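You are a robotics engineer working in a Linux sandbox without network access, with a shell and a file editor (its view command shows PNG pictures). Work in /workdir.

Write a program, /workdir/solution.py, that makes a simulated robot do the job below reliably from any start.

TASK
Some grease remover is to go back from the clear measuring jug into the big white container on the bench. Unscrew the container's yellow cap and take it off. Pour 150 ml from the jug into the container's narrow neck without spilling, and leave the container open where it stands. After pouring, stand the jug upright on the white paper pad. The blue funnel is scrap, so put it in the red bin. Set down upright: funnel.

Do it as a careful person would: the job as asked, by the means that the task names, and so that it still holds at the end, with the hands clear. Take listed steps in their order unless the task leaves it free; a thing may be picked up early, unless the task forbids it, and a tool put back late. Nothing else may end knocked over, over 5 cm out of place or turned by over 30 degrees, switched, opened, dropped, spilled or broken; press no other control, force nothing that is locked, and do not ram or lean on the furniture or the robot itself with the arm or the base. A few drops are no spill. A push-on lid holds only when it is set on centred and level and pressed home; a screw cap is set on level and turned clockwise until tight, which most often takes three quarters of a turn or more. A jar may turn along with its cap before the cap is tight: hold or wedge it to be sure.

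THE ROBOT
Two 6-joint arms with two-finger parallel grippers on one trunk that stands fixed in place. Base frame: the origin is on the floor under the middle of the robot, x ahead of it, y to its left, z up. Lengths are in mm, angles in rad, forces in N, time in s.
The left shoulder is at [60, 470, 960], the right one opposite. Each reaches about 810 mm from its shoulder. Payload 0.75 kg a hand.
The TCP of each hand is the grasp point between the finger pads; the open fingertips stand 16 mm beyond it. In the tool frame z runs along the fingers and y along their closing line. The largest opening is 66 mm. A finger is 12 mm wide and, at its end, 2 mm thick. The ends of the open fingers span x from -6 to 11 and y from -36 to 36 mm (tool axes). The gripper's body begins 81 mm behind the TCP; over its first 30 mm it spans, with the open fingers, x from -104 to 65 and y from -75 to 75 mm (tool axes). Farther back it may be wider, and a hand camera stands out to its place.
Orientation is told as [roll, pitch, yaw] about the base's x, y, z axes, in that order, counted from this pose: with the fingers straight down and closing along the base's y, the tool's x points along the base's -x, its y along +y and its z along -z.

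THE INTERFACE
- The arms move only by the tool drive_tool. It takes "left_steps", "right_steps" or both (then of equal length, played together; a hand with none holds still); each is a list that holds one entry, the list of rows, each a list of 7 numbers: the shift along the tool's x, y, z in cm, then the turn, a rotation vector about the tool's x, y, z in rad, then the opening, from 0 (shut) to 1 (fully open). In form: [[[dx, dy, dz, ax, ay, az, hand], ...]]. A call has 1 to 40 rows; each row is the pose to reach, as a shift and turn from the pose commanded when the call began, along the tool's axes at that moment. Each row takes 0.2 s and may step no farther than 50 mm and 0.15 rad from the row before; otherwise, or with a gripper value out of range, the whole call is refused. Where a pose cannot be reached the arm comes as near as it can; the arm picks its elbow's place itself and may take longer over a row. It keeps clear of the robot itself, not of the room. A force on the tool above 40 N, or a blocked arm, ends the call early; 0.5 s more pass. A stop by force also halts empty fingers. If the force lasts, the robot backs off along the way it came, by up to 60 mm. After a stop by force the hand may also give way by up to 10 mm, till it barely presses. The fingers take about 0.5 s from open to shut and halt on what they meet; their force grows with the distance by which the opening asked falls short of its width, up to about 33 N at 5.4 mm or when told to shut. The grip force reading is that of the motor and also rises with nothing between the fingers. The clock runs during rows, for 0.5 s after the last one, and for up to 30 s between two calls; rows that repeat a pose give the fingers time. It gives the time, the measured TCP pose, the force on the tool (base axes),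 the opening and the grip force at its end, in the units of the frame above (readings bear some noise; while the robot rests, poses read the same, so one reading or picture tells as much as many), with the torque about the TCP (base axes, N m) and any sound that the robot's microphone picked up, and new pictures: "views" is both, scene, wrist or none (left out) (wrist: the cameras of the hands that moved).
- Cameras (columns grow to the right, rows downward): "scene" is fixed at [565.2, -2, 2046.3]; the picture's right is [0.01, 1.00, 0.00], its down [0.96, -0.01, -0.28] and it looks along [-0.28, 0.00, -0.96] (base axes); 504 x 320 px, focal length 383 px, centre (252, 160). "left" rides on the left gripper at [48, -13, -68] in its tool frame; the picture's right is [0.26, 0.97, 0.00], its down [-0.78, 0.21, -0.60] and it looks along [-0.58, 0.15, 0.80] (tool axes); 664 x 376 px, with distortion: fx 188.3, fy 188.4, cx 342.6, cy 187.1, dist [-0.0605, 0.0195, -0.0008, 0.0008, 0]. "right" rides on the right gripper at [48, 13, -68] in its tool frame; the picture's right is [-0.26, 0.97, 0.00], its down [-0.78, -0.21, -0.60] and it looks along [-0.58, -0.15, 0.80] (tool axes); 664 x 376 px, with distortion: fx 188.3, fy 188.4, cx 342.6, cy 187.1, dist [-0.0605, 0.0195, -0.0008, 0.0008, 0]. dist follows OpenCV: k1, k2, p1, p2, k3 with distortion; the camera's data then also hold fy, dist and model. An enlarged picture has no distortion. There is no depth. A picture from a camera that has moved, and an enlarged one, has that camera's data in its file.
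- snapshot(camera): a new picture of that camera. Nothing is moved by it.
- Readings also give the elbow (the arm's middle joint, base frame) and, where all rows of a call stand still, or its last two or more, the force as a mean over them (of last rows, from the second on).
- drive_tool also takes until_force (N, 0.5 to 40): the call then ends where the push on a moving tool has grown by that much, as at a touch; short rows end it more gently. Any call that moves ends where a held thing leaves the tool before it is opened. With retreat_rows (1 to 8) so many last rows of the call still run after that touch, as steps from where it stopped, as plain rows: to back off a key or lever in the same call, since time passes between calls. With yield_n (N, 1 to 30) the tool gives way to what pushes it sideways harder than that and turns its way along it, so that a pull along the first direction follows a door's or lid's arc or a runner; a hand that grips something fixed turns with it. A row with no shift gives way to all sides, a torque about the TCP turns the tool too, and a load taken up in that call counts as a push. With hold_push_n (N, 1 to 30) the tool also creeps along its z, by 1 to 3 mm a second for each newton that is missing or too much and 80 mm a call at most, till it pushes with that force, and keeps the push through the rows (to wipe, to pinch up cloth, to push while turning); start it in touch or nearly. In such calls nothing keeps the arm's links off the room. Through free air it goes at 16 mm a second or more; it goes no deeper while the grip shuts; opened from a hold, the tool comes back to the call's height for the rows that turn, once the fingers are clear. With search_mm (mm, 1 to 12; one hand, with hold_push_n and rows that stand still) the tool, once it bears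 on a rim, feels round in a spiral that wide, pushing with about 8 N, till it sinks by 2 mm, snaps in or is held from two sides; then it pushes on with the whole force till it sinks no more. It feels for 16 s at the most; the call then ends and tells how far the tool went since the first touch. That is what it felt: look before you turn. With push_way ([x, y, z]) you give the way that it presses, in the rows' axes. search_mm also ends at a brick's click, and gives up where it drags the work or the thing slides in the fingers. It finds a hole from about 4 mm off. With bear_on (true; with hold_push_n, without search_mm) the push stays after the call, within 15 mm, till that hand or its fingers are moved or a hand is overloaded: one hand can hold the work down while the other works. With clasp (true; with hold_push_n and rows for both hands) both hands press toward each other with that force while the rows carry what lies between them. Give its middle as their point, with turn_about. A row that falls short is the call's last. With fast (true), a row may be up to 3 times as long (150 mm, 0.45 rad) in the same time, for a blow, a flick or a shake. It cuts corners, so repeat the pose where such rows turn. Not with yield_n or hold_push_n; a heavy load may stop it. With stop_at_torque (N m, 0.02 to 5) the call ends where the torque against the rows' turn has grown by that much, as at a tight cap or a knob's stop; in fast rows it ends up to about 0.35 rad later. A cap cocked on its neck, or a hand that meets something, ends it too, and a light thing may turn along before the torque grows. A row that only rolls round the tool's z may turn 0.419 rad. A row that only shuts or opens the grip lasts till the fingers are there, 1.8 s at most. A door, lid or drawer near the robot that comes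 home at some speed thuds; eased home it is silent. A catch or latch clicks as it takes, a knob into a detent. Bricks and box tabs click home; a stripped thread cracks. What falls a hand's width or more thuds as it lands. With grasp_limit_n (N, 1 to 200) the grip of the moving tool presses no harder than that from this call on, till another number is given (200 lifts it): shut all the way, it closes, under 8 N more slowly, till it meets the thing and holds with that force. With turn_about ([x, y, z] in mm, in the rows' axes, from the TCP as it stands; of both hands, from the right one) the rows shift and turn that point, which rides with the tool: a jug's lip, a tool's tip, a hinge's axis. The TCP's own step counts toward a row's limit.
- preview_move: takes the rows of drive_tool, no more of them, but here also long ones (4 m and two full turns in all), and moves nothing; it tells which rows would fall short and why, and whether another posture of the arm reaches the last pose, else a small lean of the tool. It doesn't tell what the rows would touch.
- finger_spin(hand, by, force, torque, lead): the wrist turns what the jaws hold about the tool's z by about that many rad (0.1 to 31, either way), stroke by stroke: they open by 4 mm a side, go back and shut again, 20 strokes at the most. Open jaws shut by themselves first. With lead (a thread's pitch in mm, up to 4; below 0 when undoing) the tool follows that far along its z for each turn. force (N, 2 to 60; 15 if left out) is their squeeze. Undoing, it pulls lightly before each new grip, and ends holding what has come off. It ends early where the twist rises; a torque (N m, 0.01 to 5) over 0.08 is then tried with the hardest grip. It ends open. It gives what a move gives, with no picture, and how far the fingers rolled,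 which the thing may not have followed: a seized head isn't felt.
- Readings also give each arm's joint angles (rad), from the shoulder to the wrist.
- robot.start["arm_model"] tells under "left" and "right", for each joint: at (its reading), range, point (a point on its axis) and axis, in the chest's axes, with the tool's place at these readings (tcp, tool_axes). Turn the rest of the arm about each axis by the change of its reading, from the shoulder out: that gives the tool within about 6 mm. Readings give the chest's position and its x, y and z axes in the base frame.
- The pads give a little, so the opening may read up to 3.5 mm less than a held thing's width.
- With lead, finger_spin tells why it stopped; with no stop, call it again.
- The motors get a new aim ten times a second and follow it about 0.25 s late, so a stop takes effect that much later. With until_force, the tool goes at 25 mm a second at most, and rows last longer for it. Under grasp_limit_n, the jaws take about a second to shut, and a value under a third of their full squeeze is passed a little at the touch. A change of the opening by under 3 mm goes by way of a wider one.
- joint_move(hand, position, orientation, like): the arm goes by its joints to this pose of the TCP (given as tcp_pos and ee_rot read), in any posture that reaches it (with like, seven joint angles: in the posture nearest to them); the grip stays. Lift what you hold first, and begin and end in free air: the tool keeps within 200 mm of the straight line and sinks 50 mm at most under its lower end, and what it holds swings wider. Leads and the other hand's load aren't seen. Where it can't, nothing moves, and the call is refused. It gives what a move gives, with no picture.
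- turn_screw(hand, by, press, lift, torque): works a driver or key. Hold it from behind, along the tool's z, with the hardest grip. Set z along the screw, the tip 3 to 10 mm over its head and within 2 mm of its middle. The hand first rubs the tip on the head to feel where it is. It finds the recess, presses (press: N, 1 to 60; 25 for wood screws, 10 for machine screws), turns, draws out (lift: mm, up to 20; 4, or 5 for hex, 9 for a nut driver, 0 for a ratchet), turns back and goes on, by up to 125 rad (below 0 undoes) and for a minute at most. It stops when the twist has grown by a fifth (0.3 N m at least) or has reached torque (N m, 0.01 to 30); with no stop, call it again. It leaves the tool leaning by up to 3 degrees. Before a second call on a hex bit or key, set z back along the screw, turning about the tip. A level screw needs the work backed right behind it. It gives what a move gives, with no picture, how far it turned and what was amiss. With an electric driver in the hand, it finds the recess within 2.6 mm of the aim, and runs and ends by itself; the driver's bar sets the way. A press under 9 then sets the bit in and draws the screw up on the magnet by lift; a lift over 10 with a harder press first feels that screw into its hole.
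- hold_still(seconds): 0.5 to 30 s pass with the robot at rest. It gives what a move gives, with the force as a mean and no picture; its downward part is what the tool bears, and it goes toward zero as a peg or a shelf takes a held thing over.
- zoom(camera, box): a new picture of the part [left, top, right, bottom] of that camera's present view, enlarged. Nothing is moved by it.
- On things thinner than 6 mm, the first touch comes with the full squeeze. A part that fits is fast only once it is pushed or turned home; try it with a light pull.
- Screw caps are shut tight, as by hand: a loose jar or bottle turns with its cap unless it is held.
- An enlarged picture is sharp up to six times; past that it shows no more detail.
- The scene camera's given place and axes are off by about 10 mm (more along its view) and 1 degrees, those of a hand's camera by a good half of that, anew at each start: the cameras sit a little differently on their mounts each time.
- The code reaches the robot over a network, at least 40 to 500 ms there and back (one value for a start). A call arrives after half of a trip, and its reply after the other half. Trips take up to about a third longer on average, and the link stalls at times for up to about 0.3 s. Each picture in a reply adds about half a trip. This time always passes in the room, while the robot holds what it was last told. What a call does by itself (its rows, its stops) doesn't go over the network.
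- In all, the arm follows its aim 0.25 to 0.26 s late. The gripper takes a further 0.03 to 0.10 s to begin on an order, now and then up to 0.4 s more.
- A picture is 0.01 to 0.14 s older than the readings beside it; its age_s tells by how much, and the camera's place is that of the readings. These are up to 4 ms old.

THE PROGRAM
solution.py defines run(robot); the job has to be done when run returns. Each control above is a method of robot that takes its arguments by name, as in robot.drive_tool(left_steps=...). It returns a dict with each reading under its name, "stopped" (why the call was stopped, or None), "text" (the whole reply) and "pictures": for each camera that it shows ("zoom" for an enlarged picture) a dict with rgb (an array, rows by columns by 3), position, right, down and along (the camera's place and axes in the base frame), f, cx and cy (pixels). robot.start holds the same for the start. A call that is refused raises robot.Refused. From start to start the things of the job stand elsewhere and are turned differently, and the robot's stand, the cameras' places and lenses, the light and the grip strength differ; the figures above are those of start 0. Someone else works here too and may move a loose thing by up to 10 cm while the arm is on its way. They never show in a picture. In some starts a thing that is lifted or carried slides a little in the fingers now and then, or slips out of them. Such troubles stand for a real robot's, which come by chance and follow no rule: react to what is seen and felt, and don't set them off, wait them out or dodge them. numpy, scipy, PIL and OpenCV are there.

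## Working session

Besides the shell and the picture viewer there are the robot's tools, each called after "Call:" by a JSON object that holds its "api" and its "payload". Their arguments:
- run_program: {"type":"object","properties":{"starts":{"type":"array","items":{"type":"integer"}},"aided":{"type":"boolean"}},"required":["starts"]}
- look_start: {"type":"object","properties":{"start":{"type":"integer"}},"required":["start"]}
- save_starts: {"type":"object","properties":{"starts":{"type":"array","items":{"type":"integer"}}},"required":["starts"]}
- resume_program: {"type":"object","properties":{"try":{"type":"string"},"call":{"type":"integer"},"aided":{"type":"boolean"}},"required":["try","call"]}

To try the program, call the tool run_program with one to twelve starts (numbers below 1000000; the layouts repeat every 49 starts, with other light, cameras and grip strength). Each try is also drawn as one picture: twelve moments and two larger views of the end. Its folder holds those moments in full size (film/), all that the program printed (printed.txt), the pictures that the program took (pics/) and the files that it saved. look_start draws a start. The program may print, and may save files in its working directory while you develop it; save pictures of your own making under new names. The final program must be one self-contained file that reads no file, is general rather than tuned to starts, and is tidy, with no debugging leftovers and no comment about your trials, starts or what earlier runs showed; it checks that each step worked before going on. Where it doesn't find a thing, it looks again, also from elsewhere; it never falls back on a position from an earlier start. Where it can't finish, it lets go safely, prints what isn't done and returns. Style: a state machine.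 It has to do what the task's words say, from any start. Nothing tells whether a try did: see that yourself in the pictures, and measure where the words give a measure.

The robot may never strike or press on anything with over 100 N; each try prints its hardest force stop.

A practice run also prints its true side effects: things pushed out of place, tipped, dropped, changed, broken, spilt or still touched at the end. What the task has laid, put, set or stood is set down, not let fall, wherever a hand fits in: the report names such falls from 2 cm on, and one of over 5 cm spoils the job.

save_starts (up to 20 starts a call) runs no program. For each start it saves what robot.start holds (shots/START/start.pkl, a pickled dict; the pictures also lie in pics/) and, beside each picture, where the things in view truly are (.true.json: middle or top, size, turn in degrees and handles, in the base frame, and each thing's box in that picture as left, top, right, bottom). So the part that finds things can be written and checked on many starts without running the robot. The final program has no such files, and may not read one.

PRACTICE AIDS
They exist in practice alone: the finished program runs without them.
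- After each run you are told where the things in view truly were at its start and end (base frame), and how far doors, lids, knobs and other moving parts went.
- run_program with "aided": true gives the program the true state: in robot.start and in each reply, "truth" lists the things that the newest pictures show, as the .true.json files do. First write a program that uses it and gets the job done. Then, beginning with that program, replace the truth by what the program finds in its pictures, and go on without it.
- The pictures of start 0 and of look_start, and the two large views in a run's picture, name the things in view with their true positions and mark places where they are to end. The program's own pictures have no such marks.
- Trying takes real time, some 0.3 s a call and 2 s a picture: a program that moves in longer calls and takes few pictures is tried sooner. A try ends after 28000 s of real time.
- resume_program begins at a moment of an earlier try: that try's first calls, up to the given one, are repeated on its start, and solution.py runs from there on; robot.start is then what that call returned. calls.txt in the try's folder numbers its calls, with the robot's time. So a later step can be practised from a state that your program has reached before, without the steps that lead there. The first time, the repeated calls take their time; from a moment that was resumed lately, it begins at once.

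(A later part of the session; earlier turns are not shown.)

```bash
cd /workdir; cat src/j_job.py
```

```text
# ---------------------------------------------------------------- the state machine

TASKS = {"open": "the cap is not off the container", "pour": f"{AMOUNT:.0f} ml are not poured",
         "stand": "the jug is not on the pad", "scrap": "the funnel is not upright in the bin"}
WIDTHS = {"container": (17, 29), "cap": (41, 51), "jug": (2, 14), "bow": (15, 25), "funnel": (2, 18)}
OVERVIEWS = [("right", (330, -330, 1250), (450, -250, BENCH)), ("left", (330, 330, 1250), (450, 200, BENCH))]
UNSCREWED, THREAD_RISE = 5.1, 0.6
SHORTFALL = 8.0
ATTEMPTS = 5


class Job:
    """Each state is a method that does one step, checks it and names the next state."""

    def __init__(self, robot):
        self.room = Room()
        self.link = Link(robot, self.room)
        self.arms = {side: Arm(self.link, side) for side in OTHER}
        self.eyes = Eyes(self.link)
        self.done, self.failures, self.task = set(), dict.fromkeys(TASKS, 0), "open"
        self.holder = self.turner = None
        self.origins = {}
        self.ml, self.poured, self.full = 320.0, 0.0, None

    # ------------------------------------------------------------ shared steps

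    def need(self, *names):
        for name in names:
            if name not in self.room.poses():
                raise Setback(f"the {name} was not found")

    def park(self, side):
        """Opens an empty hand, draws it back from whatever it is at and parks the arm."""
        arm = self.arms[side]
        if arm.load or np.abs(arm.q - PARK).max() < 0.1:
            return
        if arm.opening == 0:
            arm.grip(min(1.0, (arm.width + 24) / 66))
        if self.room.gaps(side, arm.q[None], arm.opening).min() < 12:
            ways = (trace(side, line(arm.pose, shifted(backed(arm.pose, back), UP * up)), arm.q)
                    for back, up in ((65, 0), (55, 25), (35, 45), (0, 50)))
            ways = [Q for Q in ways if Q is not None and np.abs(np.diff(Q, axis=0)).max() < 1]
            if ways:
                arm.follow(max(ways, key=lambda Q: np.minimum(self.room.gaps(side, Q, arm.opening).min(1), 10).mean()), STEADY)
        arm.travel(PARK)

    def seek(self, name, *shapes):
        """Looks for a thing from above, then with the hands' cameras. Gives the shape in which it shows."""
        known = self.room.things.get(name)
        for camera, eye, target in [("scene", None, None)] + OVERVIEWS:
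            if camera != "scene":
                if self.arms[camera].load:
                    continue
                self.arms[camera].travel(ik(camera, gaze(camera, np.array(eye, float), np.array(target), 0))[0])
            found = next(((shape, T) for shape in shapes for T in [self.eyes.find(camera, shape, known)] if T is not None), None)
            if camera != "scene":
                self.park(camera)
            if found:
                self.room.things[name] = found[1]
                return found[0]
        self.room.things.pop(name, None)
        return None

    def close_in(self, plan, name, opening, look, vantage=None):
        """Goes to a grasp once two looks agree; look(guess, reach) gives the score and the pose of the thing.

        The hand looks from just behind the grasp, or else from the vantage, a pose in the thing's frame.
        """
        arm, T = self.arms[plan.side], self.room.things[name]
        arm.travel(plan.path[0], opening, 30 if self.eyes.findings else 50)
        for k, reach in enumerate((18.0, 7.0, 6.0, 6.0)):
            before, (score, T) = T, look(T, reach)
            if score < 0.35:
                break
            grasp = T @ plan.grip
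            if k and apart(before @ plan.grip, grasp) < 12:
                arm.settle(backed(grasp, 45))
                arm.settle(grasp)
                return T
            if vantage is None:
                arm.move(backed(grasp, 75))
                arm.settle(backed(grasp, 45))
            else:
                arm.move(T @ vantage)
        raise Setback(f"the {name} is not where it was")

    def clasp(self, arm, part):
        arm.grip(0.0)
        self.check_grip(arm, part)

    def check_grip(self, arm, part):
        if not WIDTHS[part][0] < arm.width < WIDTHS[part][1]:
            raise Setback(f"the {arm.side} hand does not have the {part}")

    def pick_up(self, arm, name, grip, tilt, lifted):
        self.origins[name] = arm.pose
        del self.room.things[name]
        arm.load = Load(name, grip, tilt)
        arm.move(lifted, pace=GENTLE, free=False)
        self.check_grip(arm, name)

    def let_go(self, arm, opening):
        name, at = arm.load.name, self.room.poses()[arm.load.name]
        self.room.things[name], arm.load = pose([*at[:2, 3], BENCH], rotz(yaw_of(at))), None
        arm.grip(opening)

    def see_jug_over_pad(self, J):
        """Looks from above at the pad and at the jug in the hand, which is thought to be at J.

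        Corrects how the jug is thought to lie in the hand, and gives how far it is from the middle of the pad.
        """
        arm, pad = self.arms["right"], self.room.things["pad"]
        score, seen_pad = self.eyes.examine("scene", "pad", pad, yaws=(0,))
        if score < LOOKS["pad"].good or apart(seen_pad, pad) > 15:
            raise Setback("the pad is not where it was")
        for by in np.vstack([np.zeros(3), ring(35, 0, 5)]):
            score, seen = self.eyes.examine("scene", "jug", shifted(J, by), yaws=(0,))
            if score > 0.9 * LOOKS["jug"].good:
                off = (seen[:3, 3] - seen_pad[:3, 3]) * [1, 1, 0]
                at = pose(pad[:3, 3] + off + UP * (J[2, 3] - pad[2, 3]), self.room.poses()["jug"][:3, :3])
                arm.load = arm.load._replace(grip=inverse(at) @ arm.pose)
                return np.linalg.norm(off)
        raise Setback("the jug does not show over the pad")

    def see_funnel_over_bin(self, seen_bin, reach):
        """Corrects where the funnel is thought to be in the hand, by the right camera's view of it and the bin."""
        arm, F = self.arms["left"], self.room.poses()["funnel"]
        self.check_grip(arm, "funnel")
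        score, B = self.eyes.refine("right", "bin's front", seen_bin, UP * 70, 190, 3.0, 0.005)
        if score < 0.4 or apart(B, seen_bin) > 12:
            raise Setback("the bin is not where it was")
        frame = seen_bin @ inverse(self.room.things["bin"])
        score, T = self.eyes.refine("right", "funnel's cone", frame @ F, UP * 10, 90, reach, 0.025)
        if score < 0.4:
            raise Setback("the funnel does not show in the hand")
        arm.load = arm.load._replace(grip=inverse(pose(carry(inverse(frame), T[:3, 3]), F[:3, :3])) @ arm.pose)

    # ------------------------------------------------------------ states

    def survey(self):
        """Parks the empty hands, finds all things anew and sees what is done."""
        for side in OTHER:
            self.park(side)
        self.eyes.look_over()
        held = {load.name for load in self.room.loads.values() if load}
        shapes = ("container", "open container")[::-1 if self.turner else 1]
        self.done = {"open"} if self.seek("container", *shapes) == "open container" and "cap" not in held else set()
        for name in ("jug", "pad", "funnel", "bin") + ("cap",) * ("open" in self.done):
            if name not in held:
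                self.seek(name, name)
        if self.poured > AMOUNT - SHORTFALL:
            self.done.add("pour")
        for task, name, under, half_sizes in (("stand", "jug", "pad", (35, 18)), ("scrap", "funnel", "bin", (30, 75))):
            if {name, under} <= set(self.room.things):
                at = carry(inverse(self.room.things[under]), self.room.things[name][:3, 3])
                self.done |= {task} if np.all(np.abs(at[:2]) < half_sizes) else set()
        return "choose"

    def choose(self):
        """The next state, by what the hands hold and by what is still to do."""
        open_tasks = [task for task in TASKS if task not in self.done and self.failures[task] < ATTEMPTS]
        if "open" not in self.done:
            open_tasks = [task for task in open_tasks if task not in ("pour", "stand")]
        held = next((load.name for load in self.room.loads.values() if load), None)
        self.task = next(iter(open_tasks), None)
        if held:
            return {("cap", "open"): "lay_cap", ("jug", "pour"): "pour", ("jug", "stand"): "stand_jug",
                    ("funnel", "scrap"): "bin_funnel"}.get((held, self.task), "put_back")
        return {"open": "hold_container", "pour": "take_jug", "stand": "take_jug", "scrap": "take_funnel", None: "end"}[self.task]

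    def hold_container(self):
        self.need("container")
        plan = plan_opening(self.room)
        self.holder, self.turner = self.arms[plan.side], self.arms[OTHER[plan.side]]
        C = self.close_in(plan, "container", BAR_OPENING,
                          lambda T, reach: self.eyes.refine(plan.side, "container's end", T, np.array([50.0, 0, 215]), 100, reach))
        self.clasp(self.holder, "container")
        self.eyes.align("cap", pose([*carry(C, UP * CAP_SEAT)[:2], BENCH + CAP_SEAT]))
        return "unscrew_cap"

    def unscrew_cap(self):
        """Turns the cap stroke by stroke. The arm's readings are off by another amount at each end of a stroke: the drift."""
        arm = self.turner
        plan = best(strokes(self.room, arm.side), "turn the cap")
        R = (self.room.things["container"] @ plan.grip)[:3, :3]
        cap = carry(self.room.things["container"], UP * CAP_SEAT)
        arm.travel(plan.path[0], 1.0)

        def look(reach):
            score, T = self.eyes.refine(arm.side, "cap", pose(cap), UP * 11, 45 + reach, reach)
            if score < 0.5:
                raise Setback("the cap is not where it was")
            return carry(T, UP * 11) - UP * 11

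        cap = look(14.0)
        arm.settle(backed(pose(cap + UP * CAP_GRIP, R), 40))
        self.eyes.align("cap", pose([*cap[:2], BENCH + CAP_SEAT]))
        drift = np.zeros(3)
        for turned in np.arange(plan.extra, 3 * UNSCREWED, plan.extra):
            cap = look(6.0)
            grasp = pose(cap + UP * CAP_GRIP, R)
            arm.settle(grasp)
            self.clasp(arm, "cap")
            self.check_grip(self.holder, "container")
            arc = stroke_poses(grasp, cap, plan.extra)
            arc = [shifted(T, t * (drift + UP * THREAD_RISE * plan.extra)) for T, t in zip(arc, np.linspace(0, 1, len(arc)))]
            arm.follow(arm.path(arc), (20, 0.08), free=False)
            self.check_grip(arm, "cap")
            if turned >= UNSCREWED and self.lift_cap(arm, arc[-1]):
                arm.load, self.origins["cap"] = Load("cap", shifted(grasp, -cap), 1.2), arc[-1]
                return "release_container"
            arm.grip(1.0)
            at_end = look(6.0) if turned == plan.extra else None
            arm.follow(arm.path(arc[::-1]), free=False)
            if at_end is not None:
                drift = at_end - look(6.0)
        raise Setback("the cap does not come off")

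    def lift_cap(self, arm, T):
        """Pulls lightly; a cap that is free comes along."""
        before = arm.pose[2, 3]
        arm.move(shifted(T, UP * 22), pace=GENTLE, free=False)
        if arm.pose[2, 3] - before < 11:
            arm.move(T, pace=GENTLE, free=False)
            return False
        arm.move(shifted(backed(T, 15), UP * 38), pace=GENTLE)
        self.check_grip(arm, "cap")
        return True

    def release_container(self):
        self.park(self.holder.side)
        return "lay_cap"

    def lay_cap(self):
        arm = self.turner
        plan = best(cap_places(self.room, arm.side, self.eyes.bare), "lay the cap down")
        arm.travel(plan.path[0])
        self.check_grip(arm, "cap")
        arm.lower(fk(arm.side, plan.path[-1]))
        self.let_go(arm, 1.0)
        return "survey"

    def take_jug(self):
        self.need("container", "jug", "pad")
        grasps = ranked(handle_grasps(self.room))
        plans = ranked(jug_jobs(self.room, self.ml)) if self.task == "pour" else grasps
        if not plans or (grasps[0].cost > 6 and ranked(jug_turns(self.room))):
            return "swivel_jug"
        arm, readings = self.arms["right"], []

        def look(T, reach):
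            score, T, ml = self.eyes.gauge(T, self.ml, reach)
            readings.append((score, ml))
            self.ml = max(readings)[1]
            return score, T

        J = self.close_in(plans[0], "jug", HANDLE_OPENING, look, JUG_NEAR_LOOK)
        self.clasp(arm, "jug")
        grip = sagged(plans[0].grip)
        self.pick_up(arm, "jug", grip, JUG_CARRY_TILT, shifted(J @ grip, UP * 60))
        return "choose"

    def swivel_jug(self):
        """Turns the standing jug by its handle till the handle is easy to take."""
        plan, arm = best(jug_turns(self.room), "take the jug"), self.arms["right"]
        J = self.close_in(plan, "jug", BOW_OPENING,
                          lambda T, reach: self.eyes.refine("right", "jug", T, np.array([35.0, 0, 125]), 90, reach))
        self.clasp(arm, "bow")
        arm.follow(arm.path(stroke_poses(fk("right", arm.goal), carry(J, UP * 131), plan.extra)), STEADY, free=False)
        self.room.things["jug"] = self.room.things["jug"] @ pose([0, 0, 0], rotz(plan.extra))
        self.failures[self.task] += 0.5
        return "survey"

    def pour(self):
        self.need("container")
        arm = self.arms["right"]
        plan = best(pours(self.room, arm.load, arm.q, self.ml), "pour")
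        azimuth, lookout = plan.extra
        self.arms["left"].travel(lookout)
        pour = Pour(self.eyes, arm, azimuth, self.ml)
        arm.travel(plan.path[0])
        self.check_grip(arm, "jug")
        pour.see_neck()
        self.ml = pour.measure()
        self.full = self.full or self.ml
        for _ in range(3):
            if self.full - self.ml > AMOUNT - SHORTFALL:
                break
            try:
                pour.approach()
                pour.run_down_to(self.full - AMOUNT - 4)
            finally:
                self.ml = pour.ml
                pour.withdraw()
            self.ml = pour.measure()
        self.poured = self.full - self.ml
        arm.load = arm.load._replace(grip=pose(arm.load.grip[:3, 3], pour.grip[:3, :3]))
        if self.poured < AMOUNT - SHORTFALL:
            raise Setback("too little has been poured")
        self.done.add("pour")
        self.park("left")
        return "choose"

    def stand_jug(self):
        self.need("pad")
        arm = self.arms["right"]
        plan = best(jug_places(self.room, arm.load, arm.q), "stand the jug on the pad")
        arm.travel(plan.path[0])
        self.check_grip(arm, "jug")
        arm.settle(shifted(plan.extra @ arm.load.grip, UP * 50))
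        self.see_jug_over_pad(self.room.poses()["jug"])
        for _ in range(3):
            arm.lower(plan.extra @ arm.load.grip)
            if self.see_jug_over_pad(plan.extra) < 10:
                break
            arm.move(shifted(arm.pose, UP * 35), pace=GENTLE, free=False)
        else:
            raise Setback("the jug does not come down on the middle of the pad")
        self.let_go(arm, HANDLE_OPENING)
        arm.move(backed(arm.pose, 60))
        self.failures["stand"] += 1
        return "survey"

    def take_funnel(self):
        self.need("funnel", "bin")
        plan, arm = best(funnel_jobs(self.room), "take the funnel"), self.arms["left"]
        F = self.close_in(plan, "funnel", SPOUT_OPENING, lambda T, reach: self.eyes.refine("left", "funnel", T, UP * 45, 90, reach))
        self.clasp(arm, "funnel")
        self.pick_up(arm, "funnel", plan.grip, 0.8, shifted(F @ plan.grip, UP * 40))
        return "choose"

    def bin_funnel(self):
        self.need("bin")
        arm = self.arms["left"]
        plan = best(funnel_places(self.room, arm.load, arm.q), "put the funnel in the bin")
        self.arms["right"].travel(best(bin_lookouts(self.room), "see into the bin").path[0], 1.0)
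        score, seen_bin = self.eyes.refine("right", "bin's front", self.room.things["bin"], UP * 70, 190, 22.0)
        if score < 0.5:
            raise Setback("the bin is not where it was")
        arm.travel(plan.path[0])
        self.see_funnel_over_bin(seen_bin, 18.0)
        for F in plan.extra[:3]:
            for _ in range(4):
                arm.settle(F @ arm.load.grip)
                self.see_funnel_over_bin(seen_bin, 5.0)
                if abs((self.room.poses()["funnel"][:3, 3] - F[:3, 3]) @ self.room.things["bin"][:3, 0]) < 4:
                    break
            else:
                raise Setback("the funnel does not come to rest over the bin")
        arm.move(*(F @ arm.load.grip for F in plan.extra[3:5]), pace=GENTLE)
        arm.lower(plan.extra[-1] @ arm.load.grip)
        self.let_go(arm, 0.4)
        arm.move(shifted(backed(arm.pose, 30), UP * 20))
        self.failures["scrap"] += 1
        return "survey"

    def put_back(self):
        """Sets a load down where it was taken from."""
        arm = next(arm for arm in self.arms.values() if arm.load)
        T = self.origins[arm.load.name]
        arm.travel(trace(arm.side, [shifted(T, UP * 60)], arm.q)[0])
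        arm.lower(T)
        self.let_go(arm, min(1.0, (arm.width + 24) / 66))
        return "survey"

    def recover(self, trouble):
        """Counts a setback and forgets a load that has left the hand."""
        print(f"Setback: {trouble}")
        if self.task:
            self.failures[self.task] += 1
        for arm in self.arms.values():
            if arm.load and arm.width < WIDTHS[arm.load.name][0]:
                self.let_go(arm, 0.5)
        return "survey"

    def report(self):
        for task, complaint in TASKS.items():
            if task not in self.done:
                print(f"Not done: {complaint}")
        print(f"Poured {self.poured:.0f} ml")


def run(robot):
    job = Job(robot)
    state = "survey"
    for _ in range(150):
        try:
            state = getattr(job, state)()
        except Setback as trouble:
            state = job.recover(trouble)
        if state == "end":
            break
    job.report()
```

```bash
cd /workdir; cat dev/harness.py dev/lib.py dev/ed.py dev/lg.sh dev/sheet.py; ls dev; ls runs | tail -30; nproc; free -g
```

```text
# ================================================================ development harness
import pickle as _pk, os as _os, glob as _gl, time as _tm, sys as _sys, traceback as _tb
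np.set_printoptions(suppress=True, linewidth=200, precision=2)
_LOG = open("log.txt", "w", buffering=1); _J = [None]; _N = [0]; _CALLS = [0]; _LAST = [None]
def _log(*a):
    t = _J[0].link.readings["clock"] if _J[0] else 0
    print("%6.1f #%d" % (t, _CALLS[0]), *a, file=_LOG)
def _d(T): return "(%.0f %.0f %.0f y%.0f t%.1f)" % (*T[:3, 3], math.degrees(yaw_of(T)), math.degrees(tilt_of(T)))
def _wrap(cls, name, after):
    f = getattr(cls, name)
    def g(self, *a, **k):
        r = f(self, *a, **k); after(self, r, *a, **k); return r
    setattr(cls, name, g)
def _truth(*names):
    ts = _J[0].link.readings.get("truth") or []
    return " ".join("%s=%s y%s t%s" % (t["name"].split()[-1], t.get("centre", t.get("top")), t.get("yaw"), t.get("tilt")) for t in ts if t["name"].split()[-1] in names)
_TN = {"funnel's cone": "funnel", "bin's front": "bin", "open container": "container", "container's end": "container", "cap": "lid"}
_take = Link.take
def _tk(self, reply):
    if reply is not self.robot.start: _CALLS[0] += 1
    if reply.get("stopped"): _log("STOP", reply["stopped"])
    for k in reply:
        if "sound" in k and reply[k]: _log("SOUND", reply[k])
    return _take(self, reply)
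Link.take = _tk
_view = Eyes.view
def _vw(self, camera, picture):
    v = _view(self, camera, picture)
    if picture is not self.lenses[camera]:
        v.raw = dict(picture=picture, T=pose(v.p, v.R), gains=self.gains[camera], camera=camera, truth=self.link.readings.get("truth"),
                     joints=dict(self.room.joints), widths={s: self.link.readings[s + "_width"] for s in OTHER})
        _LAST[0] = v
    return v
Eyes.view = _vw
_fit = fit; _BEST = {}
def fit(view, model, x0, spread, reaches, start=None, covers=()):
    r = _fit(view, model, x0, spread, reaches, start, covers)
    if reaches[-1] == 2 and r[0] >= getattr(view, "top", (-1,))[0]: view.top = (r[0], model, r[1], covers)
    return r
def _keep(tag, **more):
    v = _LAST[0]
    if v is None or not hasattr(v, "top"): return ""
    score, (points, curves, _), x, covers = v.top; im = v.raw["picture"]["rgb"][:, :, ::-1].copy(); uv = v.project(points(x))
    for o in covers: cv2.polylines(im, [np.clip(o, -3000, 3000).astype(np.int32)], True, (0, 128, 255), 1)
    for (n, k, sg, *cov), col in zip(curves(uv, 2), [(0,255,0),(0,255,255),(255,0,255),(255,255,0),(0,0,255),(255,128,0),(255,255,255),(0,128,255)] * 2):
        if not len(sg): continue
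        seg, t, _ = probes(uv, sg, 6); c = uv[seg[:, 0]] * (1 - t) + uv[seg[:, 1]] * t
        for o in cov: c = c[~within(c, o)]
        for p in c:
            if np.abs(p).max() < 3000: cv2.circle(im, tuple(((p - .5) * 16).astype(int)), 14, col, -1, cv2.LINE_AA, 4)
    if v.R[2, 1] > 0.2 and v.raw["camera"] != "scene": im = cv2.rotate(im, cv2.ROTATE_180)
    name = "v%03d_%s" % (_CALLS[0], tag.replace(" ", "").replace("'", "")); cv2.imwrite(name + ".jpg", im, [1, 88])
    raw = dict(v.raw, covers=covers, **more); raw["picture"] = dict(raw["picture"], rgb=cv2.imencode(".png", raw["picture"]["rgb"])[1])
    _pk.dump(raw, open(name + ".pk", "wb")); return name
_wrap(Eyes, "examine", lambda s, r, cam, name, guess, yaws=None: _log("examine", cam, name, _d(guess), "->", "%.2f" % r[0], _d(r[1]), _keep(name, guess=guess), _truth(_TN.get(name, name))))
_wrap(Eyes, "refine", lambda s, r, side, name, guess, pivot, *a: _log("refine", side, name, "%.2f" % r[0], "d", carry(r[1], pivot) - carry(guess, pivot), _d(r[1]), _keep("r" + name, guess=guess), _truth(_TN.get(name, name))))
_wrap(Eyes, "gauge", lambda s, r, guess, *a: _log("gauge %.2f ml %.1f" % (r[0], r[2]), "d", carry(r[1], JUG_MIDDLE) - carry(guess, JUG_MIDDLE), _d(r[1]), _keep("gauge", guess=guess), _truth("jug")))
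_wrap(Eyes, "align", lambda s, r, *a: _log("align", s.offset))
def _al(s, tag):
    G = fk(s.side, s.goal); _log(tag, s.side, s.pose[:3, 3].round(0), "err", (s.pose[:3, 3] - G[:3, 3]).round(1), "%.1fdeg" % math.degrees(np.linalg.norm(rotvec(s.pose[:3, :3] @ G[:3, :3].T))),
        "w %.1f" % s.width, "F", s.link.readings[s.side + "_ft_force"], "bend %.2f" % (s.q[2] - CRANK))
_wrap(Arm, "follow", lambda s, r, *a, **k: _al(s, "  mv"))
_wrap(Arm, "grip", lambda s, r, *a, **k: _al(s, "  grip"))
def _neck(f):
    def g(s):
        try: f(s)
        finally: _log("neck %.2f" % _LAST[0].top[0], s.frame is not None and (carry(s.frame, s.mouth) - s.mouth, np.degrees(s.frame[:2, 2])), _keep("neck", mouth=s.mouth, frame=s.frame), _truth("container"))
    return g
Pour.see_neck = _neck(Pour.see_neck)
def _jug(f):
    def g(s, *a):
        r = -1; guess = s.frame @ s.jug
        try: r = f(s, *a); return r
        finally: _log("JUG %.2f ml %.1f (%.1f) tilt %.2f head %.0f roll %.1f lip" % (_LAST[0].top[0], r, s.ml, math.degrees(tilt_of(s.jug)), s.ml - brim_volume(tilt_of(s.jug)), math.degrees(s.jug[2, 1])),
                      ((carry(s.jug, JUG_LIP) - s.mouth) @ rotz(s.azimuth)).round(1), _keep("jug", guess=guess, frame=s.frame, ml=s.ml), _truth("jug"))
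    return g
Pour.see_jug = _jug(Pour.see_jug)
_choose = Job.choose
def _ch(s):
    s.done |= set(SKIP); return _choose(s)
Job.choose = _ch
_best = best
def best(plans, what):
    p = _best(plans, what); _log("plan", what, p.side, "%.1f" % p.cost); return p

def run(robot):
    key = "%.1f_%s" % (robot.start["clock"], robot.start["right_tcp_pos"])
    state, job = "survey", None
    if robot.start["clock"] > 0:
        for f in sorted(_gl.glob("/workdir/runs/*/state_*.pkl"), reverse=True):
            with open(f, "rb") as h:
                t, p = _pk.load(h).split("_")
                if abs(float(t) - robot.start["clock"]) < 0.35 and np.abs(np.array(eval(p)) - robot.start["right_tcp_pos"]).max() < 3:
                    state, _CALLS[0], job = _load(h, robot); _J[0] = job; job.link.take(robot.start); _log("RESUMED", f); break
        assert job, "no saved state for " + key
    job = _J[0] = job or Job(robot); t0 = _tm.time(); setbacks = 0
    for _ in range(150):
        _log("STATE", state, "cpu %.0f real %.0f" % (_tm.process_time(), _tm.time() - t0))
        _save(job, state)
        if state == "end" or state in STOP_AT: break
        try:
            state = getattr(job, state)()
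        except Setback as trouble:
            _log("SETBACK", trouble); print("#%d %s:" % (_CALLS[0], state), end=" "); setbacks += 1
            if setbacks > MAX_SETBACKS: print(trouble); break
            state = job.recover(trouble)
    job.report(); print("ml", job.full, job.ml, "real %.0f" % (_tm.time() - t0))
class _P(_pk.Pickler):
    def persistent_id(self, o):
        if o is _J[0].link.robot: return "robot"
        if isinstance(o, type) and o.__name__ in globals() and globals()[o.__name__] is o and o.__module__ == Job.__module__: return o.__name__
def _save(job, state):
    r = job.link.readings
    with open("state_%03d_%s.pkl" % (_CALLS[0], state), "wb") as h:
        _pk.dump("%.1f_%s" % (r["clock"], r["right_tcp_pos"]), h); r.pop("pictures", None); _P(h, 2).dump((state, _CALLS[0], job))
def _load(h, robot):
    class U(_pk.Unpickler):
        def persistent_load(self, i): return robot if i == "robot" else globals()[i]
    return U(h).load()
import glob,sys,os,json,pickle,time
for _f in sorted(glob.glob('/workdir/src/*.py')): exec(compile(open(_f).read(),_f,'exec'))
sys.path.insert(0,'/workdir/dev')
from sheet import sheet
np.set_printoptions(suppress=True,linewidth=200)
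L=json.load(open('/workdir/dev/layouts.json'))
def P(f): return pickle.load(open(f if f.startswith('/') else '/workdir/runs/'+f,'rb'))
def true_room(s):
    r=Room()
    for n,(x,y,a) in L[str(s)].items():
        a=math.radians(a); r.things[n]=pose(np.array([x,y,800.])-heading(a)*{'jug':14,'funnel':10}.get(n,0),rotz(a))
    return r
D=lambda a: int(round(math.degrees(a)))
def azdip(T): return D(math.atan2(T[1,2],T[0,2])),D(-math.asin(T[2,2]))
def PK(pat):
    f=sorted(glob.glob('/workdir/runs/'+pat))[0]; d=pickle.load(open(f,'rb')); d['picture']['rgb']=cv2.imdecode(d['picture']['rgb'],1); d['file']=f
    return View(d['picture'],d['T'],d['gains']),d
def overlay(v,d,model,x,covers=()):
    points,curves,_=model; im=d['picture']['rgb'][:,:,::-1].copy(); uv=v.project(points(x))
    for (n,k,sg,*cov),col in zip(curves(uv,2),[(0,255,0),(0,255,255),(255,0,255),(255,255,0),(0,0,255),(255,128,0),(255,255,255),(0,128,255)]*2):
        if not len(sg): continue
        seg,t,_=probes(uv,sg,6); c=uv[seg[:,0]]*(1-t)+uv[seg[:,1]]*t
        for o in list(cov)+list(covers): c=c[~within(c,o)]
        for p in c:
            if np.abs(p).max()<3000: cv2.circle(im,tuple(((p-.5)*16).astype(int)),14,col,-1,cv2.LINE_AA,4)
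    return cv2.rotate(im,cv2.ROTATE_180) if v.R[2,1]>.2 and d['camera']!='scene' else im
def state(pat):
    f=sorted(glob.glob('/workdir/runs/'+pat))[0]
    class U(pickle.Unpickler):
        def persistent_load(s,i): return None if i=='robot' else globals()[i]
    h=open(f,'rb'); pickle.load(h); return U(h).load()[2]
def picture(pat):
    f=sorted(glob.glob('/workdir/runs/'+pat+'.json'))[-1]; d=json.load(open(f)); d['rgb']=cv2.imread(f[:-4]+'png')[:,:,::-1].copy(); return d
def _dd(T): return "(%.0f %.0f %.0f y%.0f t%.1f)" % (*T[:3, 3], math.degrees(yaw_of(T)), math.degrees(tilt_of(T)))
import glob
def sub(old,new,n=1):
    hits=[f for f in sorted(glob.glob('/workdir/src/*.py'))+['/workdir/dev/harness.py'] if old in open(f).read()]
    assert len(hits)==1 and (n==0 or open(hits[0]).read().count(old)==n), (hits,old)
    s=open(hits[0]).read(); open(hits[0],'w').write(s.replace(old,new))
def between(start,end,new):
    hits=[f for f in sorted(glob.glob('/workdir/src/*.py')) if start in open(f).read()]
    assert len(hits)==1,(hits,start)
    s=open(hits[0]).read(); i=s.index(start); j=s.index(end,i+len(start)) if end else len(s); open(hits[0],'w').write(s[:i]+new+s[j:])
#!/bin/bash
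# lg.sh RUN from_call [to_call] [grep -v pattern]
r=$(ls -d /workdir/runs/$1* | head -1)
awk -v a=${2:-0} -v b=${3:-9999} '{n=substr($2,2)+0; if(n>=a&&n<=b) print}' $r/log.txt | grep -v -E "${4:-^$}" | sed -E 's/ +/ /g; s/\[ /[/g; s/v[0-9]{3}_[a-z]+ //; s/\.0\b//g' | cut -c1-170
import sys,pickle,cv2,numpy as np,glob,os
def load(f):
    if f.endswith('.pkl'): return pickle.load(open(f,'rb'))['rgb'][:,:,::-1].copy()
    return cv2.imread(f)
def sheet(ims,cols,out,names=None,scale=1.0):
    H=max(i.shape[0] for i in ims); W=max(i.shape[1] for i in ims)
    rows=(len(ims)+cols-1)//cols
    S=np.zeros((rows*H,cols*W,3),np.uint8)
    for k,i in enumerate(ims):
        i=np.ascontiguousarray(i)
        if names: cv2.putText(i,names[k],(4,14),0,0.5,(0,255,255),1)
        S[k//cols*H:k//cols*H+i.shape[0],k%cols*W:k%cols*W+i.shape[1]]=i
    if scale!=1: S=cv2.resize(S,None,fx=scale,fy=scale,interpolation=cv2.INTER_AREA if scale<1 else cv2.INTER_CUBIC)
    cv2.imwrite(out,S)
if __name__=='__main__':
    cols=int(sys.argv[1]); scale=float(sys.argv[2]); fs=sys.argv[3:]
    sheet([load(f) for f in fs],cols,'/workdir/pics/sheet.png',[os.path.basename(f) for f in fs],scale)
S.json
X.pkl
X3.pkl
an.py
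base.py
base_old.py
build.sh
cand.py
colors.py
e1.py
e10.py
e11.py
e12.py
e13.py
e14.py
e15.py
e2.py
e3.py
e4.py
e5.py
e6.py
e7.py
e8.py
e9.py
ed.py
fr.py
fr2.py
harness.py
jc3.py
jug.py
jugcal.py
jugcal2.py
jugshape.py
lay.py
layouts.json
lg.sh
lib.py
mk.sh
off.py
pourlib.py
sh.sh
sheet.py
t1.py
tc.py
tcal.py
tcon.py
tf.py
tf2.py
tf3.py
tg.py
things.py
tj.py
tn.py
tp.py
tplan.py
track.py
tv.py
tv2.py
vis0.py
vision.py
xlib.py
xv.py
028_start0
028_start12
028_start15
028_start27
028_start3
028_start6
029_start12
029_start15
029_start26
029_start3
030_start12
030_start15
030_start3
030_start30
030_start6
031_start12
031_start15
031_start3
031_start30
031_start34
031_start6
032_start0
032_start1
032_start26
032_start3
032_start30
032_start4
032_start5
032_start7
033_start0
2
               total        used        free      shared  buff/cache   available
Mem:               3           0           3           0           0           3
Swap:              0           0           0
```

```bash
cd /workdir; for s in 1 3 4 5 7 26 30; do ls runs/032_start$s/*neck.jpg | head -1; done > /tmp/l; cat /tmp/l; python3 dev/sheet.py 4 0.7 $(cat /tmp/l); grep -h neck runs/032_start{1,3,4,5,7,26,30}/log.txt | cut -c1-200; cat solution.py | tail -50
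```

```text
runs/032_start1/v109_neck.jpg
runs/032_start3/v107_neck.jpg
runs/032_start4/v112_neck.jpg
runs/032_start5/v105_neck.jpg
runs/032_start7/v097_neck.jpg
runs/032_start26/v131_neck.jpg
runs/032_start30/v106_neck.jpg
 215.4 #109 neck 0.97 (array([-6.43,  7.43, 20.25]), array([-1.11,  3.66])) v109_neck container=[297.0, 49.0, 941.0] y89.0 t0
 224.0 #111 neck 0.97 (array([-5.96,  6.86, 20.76]), array([-1.11,  3.66])) v111_neck container=[297.0, 49.0, 941.0] y89.0 t0
 240.0 #126 neck 0.98 (array([-5.37,  6.87, 20.79]), array([-1.11,  3.66])) v126_neck container=[297.0, 49.0, 941.0] y89.0 t0
 211.8 #107 neck 0.93 (array([ 1.13,  9.25, 10.14]), array([-1.9 ,  1.87])) v107_neck container=[383.0, -2.0, 941.0] y91.0 t0
 222.2 #110 neck 0.87 (array([ 1.89,  8.87, 11.93]), array([-1.9 ,  1.87])) v110_neck container=[383.0, -2.0, 941.0] y91.0 t0
 238.0 #125 neck 0.81 (array([ 2.46,  8.77, 11.86]), array([-1.9 ,  1.87])) v125_neck container=[383.0, -2.0, 941.0] y91.0 t0
 200.2 #112 neck 0.99 (array([-1.45,  3.46, 17.26]), array([-2.3 ,  3.76])) v112_neck container=[287.0, 100.0, 941.0] y89.0 t0
 208.3 #114 neck 0.90 (array([-0.23,  3.21, 19.06]), array([-2.3 ,  3.76])) v114_neck container=[287.0, 100.0, 941.0] y89.0 t0
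 221.7 #129 neck 0.83 (array([ 1.85,  5.86, 18.63]), array([-2.3 ,  3.76])) v129_neck container=[287.0, 100.0, 941.0] y89.0 t0
 226.7 #105 neck 0.86 (array([-7.4 , 12.98,  0.54]), array([-1.47,  0.1 ])) v105_neck container=[402.0, 48.0, 941.0] y91.0 t0
 236.1 #107 neck 0.80 (array([-6.55, 12.07,  1.98]), array([-1.47,  0.1 ])) v107_neck container=[402.0, 48.0, 941.0] y91.0 t0
 255.3 #122 neck 0.85 (array([-6.66, 11.67,  1.71]), array([-1.47,  0.1 ])) v122_neck container=[402.0, 48.0, 941.0] y91.0 t0
 191.3 #97 neck 0.97 (array([-9.83,  4.27, 21.61]), array([0.32, 3.03])) v097_neck container=[313.0, 49.0, 941.0] y90.0 t0
 200.1 #100 neck 0.97 (array([-9.17,  3.71, 22.23]), array([0.32, 3.03])) v100_neck container=[313.0, 49.0, 941.0] y90.0 t0
 235.1 #124 neck 0.96 (array([-9.66,  3.84, 20.96]), array([-7.61, -9.21])) v124_neck container=[313.0, 49.0, 941.0] y90.0 t0
 239.3 #126 neck 0.96 (array([-10.08,   2.46,  21.88]), array([-7.61, -9.21])) v126_neck container=[313.0, 49.0, 941.0] y90.0 t0
 276.3 #152 neck 0.95 (array([-9.94,  2.64, 21.83]), array([ -8.32, -10.1 ])) v152_neck container=[313.0, 49.0, 941.0] y90.0 t0
 279.0 #154 neck 0.94 (array([-9.83,  2.92, 22.  ]), array([ -8.32, -10.1 ])) v154_neck container=[313.0, 49.0, 941.0] y90.0 t0
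 296.3 #169 neck 0.91 (array([-9.46,  3.23, 22.18]), array([ -8.32, -10.1 ])) v169_neck container=[313.0, 49.0, 941.0] y90.0 t0
 317.5 #184 SETBACK the lip does not come to rest over the neck
 344.9 #204 neck 0.80 (array([13.46, 36.95, 26.04]), array([-0.64,  2.25])) v204_neck container=[313.0, 49.0, 941.0] y90.0 t0
 348.4 #206 neck 0.80 (array([13.51, 37.55, 26.4 ]), array([-0.64,  2.25])) v206_neck container=[313.0, 49.0, 941.0] y90.0 t0
 236.6 #131 neck 0.51 (array([-19.  ,  13.27,  -3.15]), array([-1.24, -8.76])) v131_neck container=[440.0, 57.0, 941.0] y93.0 t0
 243.1 #133 neck 0.49 (array([-20.79,   9.69,  -2.42]), array([-1.24, -8.76])) v133_neck container=[440.0, 57.0, 941.0] y93.0 t0
 263.5 #145 neck 0.56 (array([ 1.94, -7.77, -7.94]), array([  7.03, -12.15])) v145_neck container=[440.0, 57.0, 941.0] y93.0 t0
 266.1 #147 neck 0.61 (array([-0.96, -7.96, -6.32]), array([  7.03, -12.15])) v147_neck container=[440.0, 57.0, 941.0] y93.0 t0
 291.8 #168 neck 0.54 (array([-21.8 ,  10.06,  -3.73]), array([ -0.5 , -10.03])) v168_neck container=[440.0, 57.0, 941.0] y93.0 t0
 294.3 #170 neck 0.56 (array([-20.46,  12.33,  -2.14]), array([ -0.5 , -10.03])) v170_neck container=[440.0, 57.0, 941.0] y93.0 t0
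 219.5 #106 neck 0.24 False v106_neck container=[356.0, 22.0, 941.0] y125.0 t0
 219.5 #106 SETBACK the neck is not where it was
 240.0 #116 neck 0.20 False v116_neck container=[356.0, 22.0, 941.0] y125.0 t0
 240.0 #116 SETBACK the neck is not where it was
 260.9 #126 neck 0.24 False v126_neck container=[356.0, 22.0, 941.0] y125.0 t0
 260.9 #126 SETBACK the neck is not where it was
 281.3 #136 neck 0.53 (array([-38.56,  -7.47,  18.63]), array([-1.57, -1.07])) v136_neck container=[356.0, 22.0, 941.0] y125.0 t0
 292.6 #139 neck 0.44 (array([-40.52, -16.01,  19.95]), array([-1.57, -1.07])) v139_neck container=[356.0, 22.0, 941.0] y125.0 t0

    def report(self):
        for task, complaint in TASKS.items():
            if task not in self.done:
                print(f"Not done: {complaint}")
        print(f"Poured {self.poured:.0f} ml")


def run(robot):
    job = Job(robot)
    state = "survey"
    for _ in range(150):
        try:
            state = getattr(job, state)()
        except Setback as trouble:
            state = job.recover(trouble)
        if state == "end":
            break
    job.report()

def run(robot):
    np.set_printoptions(precision=3, suppress=True, linewidth=200)
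    room = Room(); link = Link(robot, room); arm = Arm(link, "right")
    def jm(q):
        q = np.array(q, float); T = fk("right", q); t = link.readings["clock"]; q0 = arm.q
        try:
            r = link.call("joint_move", hand="right", position=T[:3, 3].tolist(), orientation=Rotation.from_matrix(T[:3, :3] @ R_DOWN).as_euler("xyz").tolist(), like=np.insert(q, 2, 0).tolist())
        except Setback as e:
            print("refused", e); return
        arm.command, arm.aim, arm.goal = T, q, q
        D = inverse(arm.pose) @ link.tool_pose("right")
        print("jm dq %.2f dt %.1f err" % (np.abs(q - q0).max(), r["clock"] - t), arm.q - q, r["stopped"], "fk", D[:3, 3], rotvec(D[:3, :3]), [l for l in r["text"].split("\n") if "hand" in l or "joint_move" in l or "posture" in l])
    def rows(*qs, pace=STEADY):
        Q = resampled("right", np.array([arm.aim, *qs], float), *pace)[1:]
        try: arm.drive(Q)
        except Setback as e: print(e)
        print("rows", len(Q), "min", np.abs(Q[:, 4]).min().round(3), "err", arm.q - Q[-1], [l for l in link.readings["text"].split("\n") if "hand" in l])
    jm(PARK)
    A = np.array([0.3, -0.2, 1.6, 1.3, 0.2, -1.0])
    jm(A)
    jm(A * [1, 1, 1, 1, -1, 1])
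    jm(A * [1, 1, 1, 1, 0.5, 1] + [0, 0, 0, .3, 0, -.3])
    jm(A * [1, 1, 1, 1, 0.1, 1])
    jm(A)
    for k in range(6):
        B = A + [0.1, 0.1, -0.1, 0.4, -0.4 - 0.013 * k, -0.3]
        rows(B); rows(A, pace=(BRISK, GENTLE)[k % 2])
    for k in range(3):
        B = A + [0.05, 0.0, 0, 0.6 * k, -0.19, -0.3]
        rows(B); rows(B + [0, 0, 0, 1.0, 0.02, -1.0]); rows(A)
```

View /workdir/pics/sheet.png

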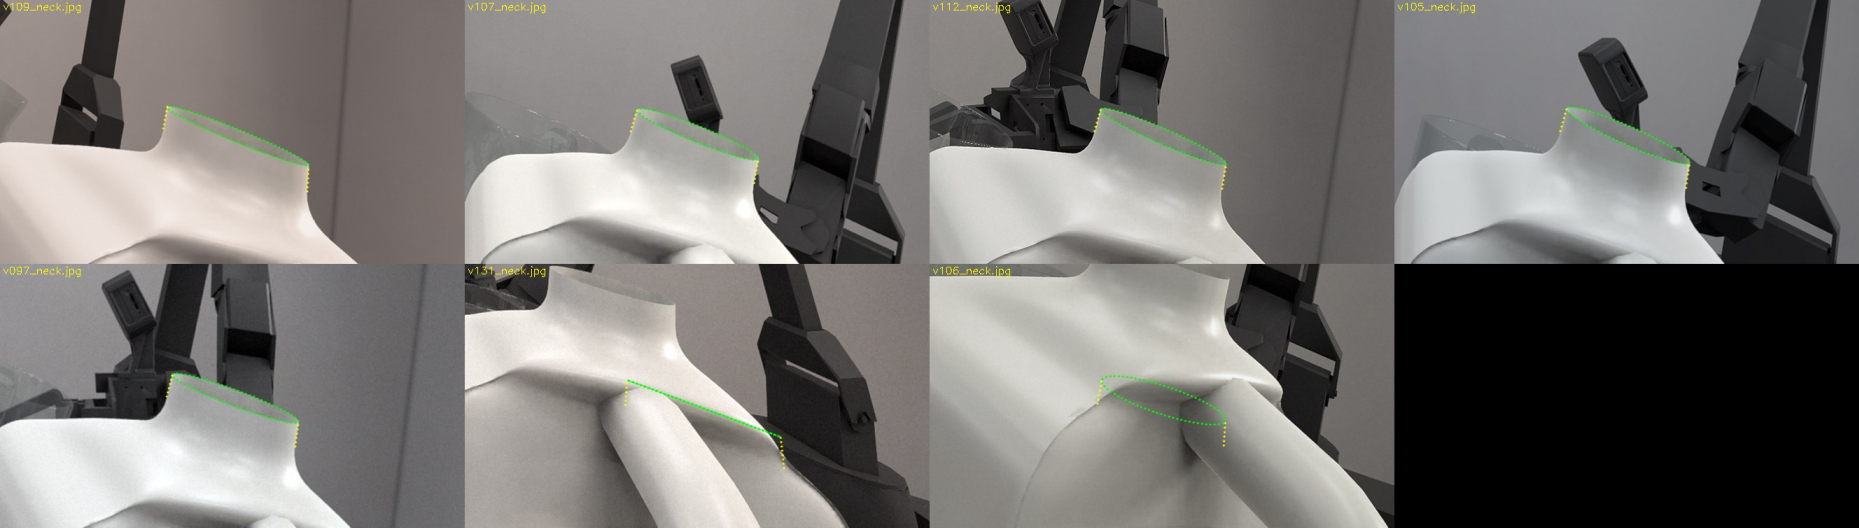

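```bash
cd /workdir; for s in 1 3 4 5; do ls runs/032_start$s/*_jug.jpg | awk -F/v '{n=substr($2,1,3)+0; if(n>105 && n<190) print}' > /tmp/a; n=$(wc -l < /tmp/a); sed -n "2p;9p;18p" /tmp/a; done > /tmp/l; cat /tmp/l; python3 dev/sheet.py 3 0.8 $(cat /tmp/l); dev/lg.sh 032_start1 104 200 "  mv"
```

```text
runs/032_start1/v114_jug.jpg
runs/032_start1/v127_jug.jpg
runs/032_start1/v145_jug.jpg
runs/032_start3/v113_jug.jpg
runs/032_start3/v126_jug.jpg
runs/032_start3/v144_jug.jpg
runs/032_start4/v117_jug.jpg
runs/032_start4/v130_jug.jpg
runs/032_start4/v148_jug.jpg
runs/032_start5/v110_jug.jpg
runs/032_start5/v123_jug.jpg
runs/032_start5/v141_jug.jpg
 207.1 #105 grip right [389. -342. 892.] err [1.5 -0.6 -2.8] 1.4deg w 4.4 F [-6.8, 1.4, 8.9] bend 2.46
 209.6 #106 STATE choose cpu 32 real 509
 209.6 #106 STATE pour cpu 32 real 509
 209.6 #106 plan pour right 3.2
 215.4 #109 neck 0.97 (array([-6.43, 7.43, 20.25]), array([-1.11, 3.66])) container=[297, 49, 941] y89 t0
 224 #111 neck 0.97 (array([-5.96, 6.86, 20.76]), array([-1.11, 3.66])) container=[297, 49, 941] y89 t0
 224 #112 JUG 0.73 ml 305 (304.7) tilt 22.71 head -642 roll -2.1 lip [-48.4 0.3 43.4] jug=[372, -87, 1080] y-58 t23
 228.7 #114 JUG 0.78 ml 307.2 (305) tilt 24.04 head -624 roll -0.4 lip [-58.3 -2.4 62. ] jug=[379, -95, 1102] y-59 t24
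 230.3 #116 JUG 0.67 ml 304.7 (307.2) tilt 24.16 head -620 roll 0.4 lip [-54.8 -0.4 67.8] jug=[376, -92, 1108] y-60 t24
 230.3 #117 JUG 0.77 ml 307.7 (304.7) tilt 24.22 head -622 roll 0.4 lip [-54.7 -0.1 67.7] jug=[376, -92, 1108] y-60 t24
 233.1 #119 JUG 0.76 ml 307.1 (306.2) tilt 31.21 head -520 roll 0.9 lip [-44.3 0.7 57. ] jug=[372, -87, 1110] y-59 t31
 235.4 #121 JUG 0.73 ml 306.9 (306.2) tilt 39.55 head -384 roll 0.2 lip [-27.6 -1.9 47.6] jug=[366, -72, 1117] y-59 t40
 237.8 #123 JUG 0.74 ml 309.2 (306.2) tilt 47.87 head -219 roll -0.1 lip [-15.4 -1.1 39.4] jug=[358, -61, 1125] y-59 t47
 240 #125 JUG 0.69 ml 297.9 (306.2) tilt 54.42 head -66 roll 0.9 lip [-2.8 0.8 34.3] jug=[352, -48, 1132] y-59 t54
 240 #126 neck 0.98 (array([-5.37, 6.87, 20.79]), array([-1.11, 3.66])) container=[297, 49, 941] y89 t0
 240 #127 JUG 0.72 ml 293.3 (306.2) tilt 54.37 head -67 roll 0.9 lip [-2.2 1.2 34.9] jug=[352, -48, 1132] y-59 t54
 242.6 #129 JUG 0.72 ml 299.8 (306.2) tilt 55.65 head -38 roll 0.7 lip [-5.3 0.3 31.8] jug=[353, -50, 1131] y-59 t55
 244.3 #131 JUG 0.67 ml 298.9 (306.2) tilt 56.82 head -12 roll 1.7 lip [-3.2 0.7 34.2] jug=[353, -47, 1136] y-59 t57
 245.7 #133 JUG 0.68 ml 299.6 (305.3) tilt 58.17 head 16 roll 1.7 lip [-3.3 2.2 32.3] jug=[353, -46, 1136] y-58 t58
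 247.2 #135 JUG 0.68 ml 293.2 (303.2) tilt 59.12 head 34 roll 2.6 lip [-4.1 0.8 32.5] jug=[354, -45, 1139] y-59 t59
 248.6 #137 JUG 0.64 ml 294.1 (299.2) tilt 60.22 head 53 roll 3.2 lip [-3.3 0.5 32.3] jug=[354, -43, 1140] y-59 t60
 250.2 #139 JUG 0.66 ml 278.6 (294.1) tilt 60.72 head 57 roll 3.6 lip [-2.8 1.3 31.7] jug=[353, -42, 1141] y-59 t61
 251.6 #141 JUG 0.71 ml 270 (279.6) tilt 61.42 head 56 roll 3.8 lip [-3.4 1. 31.7] jug=[354, -42, 1142] y-59 t62
 253 #143 JUG 0.65 ml 262.7 (270) tilt 62.22 head 62 roll 4 lip [-3.6 1.1 31.4] jug=[354, -42, 1143] y-59 t62
 254.4 #145 JUG 0.66 ml 251.4 (262.7) tilt 62.25 head 55 roll 4.1 lip [-3.4 1.1 31.7] jug=[354, -41, 1143] y-59 t62
 255.8 #147 JUG 0.68 ml 242.2 (251.4) tilt 62.78 head 54 roll 4.3 lip [-2.1 1.8 32. ] jug=[354, -40, 1145] y-59 t63
 257.2 #149 JUG 0.65 ml 228.9 (242.2) tilt 62.97 head 48 roll 4.5 lip [-3.3 0.6 32.6] jug=[355, -40, 1145] y-60 t63
 258.8 #151 JUG 0.70 ml 223.9 (234.1) tilt 64.03 head 59 roll 4.4 lip [-4.7 0.9 31. ] jug=[356, -41, 1145] y-60 t64
 260.2 #153 JUG 0.68 ml 222 (223.9) tilt 63.79 head 44 roll 4.2 lip [-4.5 0.7 30.8] jug=[356, -41, 1146] y-60 t64
 261.6 #155 JUG 0.66 ml 215.6 (222) tilt 63.14 head 31 roll 4.6 lip [-1.2 0.6 33.8] jug=[355, -38, 1147] y-61 t63
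 263.1 #157 JUG 0.66 ml 214.1 (218.6) tilt 64.22 head 46 roll 4.4 lip [-3.8 0.9 31. ] jug=[355, -40, 1147] y-60 t64
 265.3 #159 JUG 0.67 ml 222.4 (214.1) tilt 64.21 head 42 roll -0.2 lip [-5.2 0.7 31.4] jug=[349, -46, 1147] y-59 t64
 266.7 #161 JUG 0.73 ml 210.1 (218.1) tilt 64.10 head 44 roll -0.2 lip [-1.7 1.8 31.9] jug=[348, -42, 1147] y-58 t64
 268.1 #163 JUG 0.68 ml 200.3 (212) tilt 64.85 head 51 roll -0.2 lip [-5. -0. 33.] jug=[350, -44, 1150] y-60 t65
 269.5 #165 JUG 0.74 ml 203 (202.6) tilt 64.91 head 42 roll -1.5 lip [-2.6 2.8 32.8] jug=[349, -42, 1150] y-59 t65
 270.9 #167 JUG 0.69 ml 200.5 (203) tilt 65.12 head 46 roll -1.7 lip [-4.2 2.4 32.2] jug=[350, -43, 1149] y-59 t65
 272.3 #169 JUG 0.70 ml 193 (200.5) tilt 65.51 head 50 roll -1.7 lip [-3.8 2.4 32.3] jug=[350, -42, 1150] y-59 t65
 273.7 #171 JUG 0.70 ml 187.7 (193) tilt 65.47 head 42 roll -1.7 lip [-3.6 2.5 32.6] jug=[350, -42, 1150] y-59 t65
 275.2 #173 JUG 0.71 ml 180.9 (187.8) tilt 66.11 head 47 roll -1.4 lip [-4. 1.7 33.7] jug=[351, -41, 1153] y-60 t66
 276.6 #175 JUG 0.70 ml 181.3 (180.9) tilt 66.13 head 40 roll -1.3 lip [-3.6 1.7 33.7] jug=[351, -41, 1152] y-60 t66
 278 #177 JUG 0.70 ml 179.4 (181.3) tilt 65.84 head 36 roll -2.2 lip [-2.9 3.7 32. ] jug=[349, -41, 1150] y-59 t66
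 279.5 #179 JUG 0.73 ml 176.8 (179.4) tilt 66.32 head 42 roll -1.5 lip [-3.9 2.2 32.8] jug=[350, -41, 1152] y-60 t66
 281 #181 JUG 0.69 ml 174.1 (176.8) tilt 66.76 head 46 roll -1.4 lip [-4.9 1.7 33.1] jug=[351, -41, 1153] y-60 t67
 282.5 #183 JUG 0.72 ml 171 (174.1) tilt 66.63 head 42 roll -1.3 lip [-3.7 1.4 32.9] jug=[351, -40, 1153] y-60 t66
 283.9 #185 JUG 0.67 ml 172.7 (171) tilt 66.65 head 39 roll -1.4 lip [-3.7 1.4 32.6] jug=[351, -40, 1153] y-60 t66
 285.3 #187 JUG 0.68 ml 170.3 (172.7) tilt 66.62 head 40 roll -1.2 lip [-3.7 1.3 32.5] jug=[351, -40, 1153] y-60 t66
 286.8 #189 JUG 0.70 ml 168.1 (170.3) tilt 67.24 head 47 roll -0.9 lip [-2.8 1.9 31.2] jug=[350, -39, 1153] y-59 t67
 288.3 #191 JUG 0.68 ml 165.8 (168.1) tilt 67.20 head 44 roll -1.1 lip [-3.6 1.7 31.4] jug=[351, -39, 1153] y-60 t67
 289.7 #193 JUG 0.70 ml 158.6 (165.8) tilt 67.19 head 42 roll -1 lip [-4.4 1.2 31.5] jug=[351, -40, 1153] y-60 t67
 291.1 #195 JUG 0.70 ml 163 (160.6) tilt 67.66 head 44 roll -0.6 lip [-2.8 1.1 32.4] jug=[351, -38, 1154] y-60 t67
 292.6 #197 JUG 0.66 ml 159.8 (163) tilt 67.61 head 45 roll -0.6 lip [-3.4 0.9 32.3] jug=[351, -39, 1154] y-60 t67
 294 #199 JUG 0.74 ml 156.7 (159.8) tilt 67.89 head 46 roll -0.6 lip [-4.3 0.8 31.5] jug=[352, -39, 1154] y-60 t68
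```

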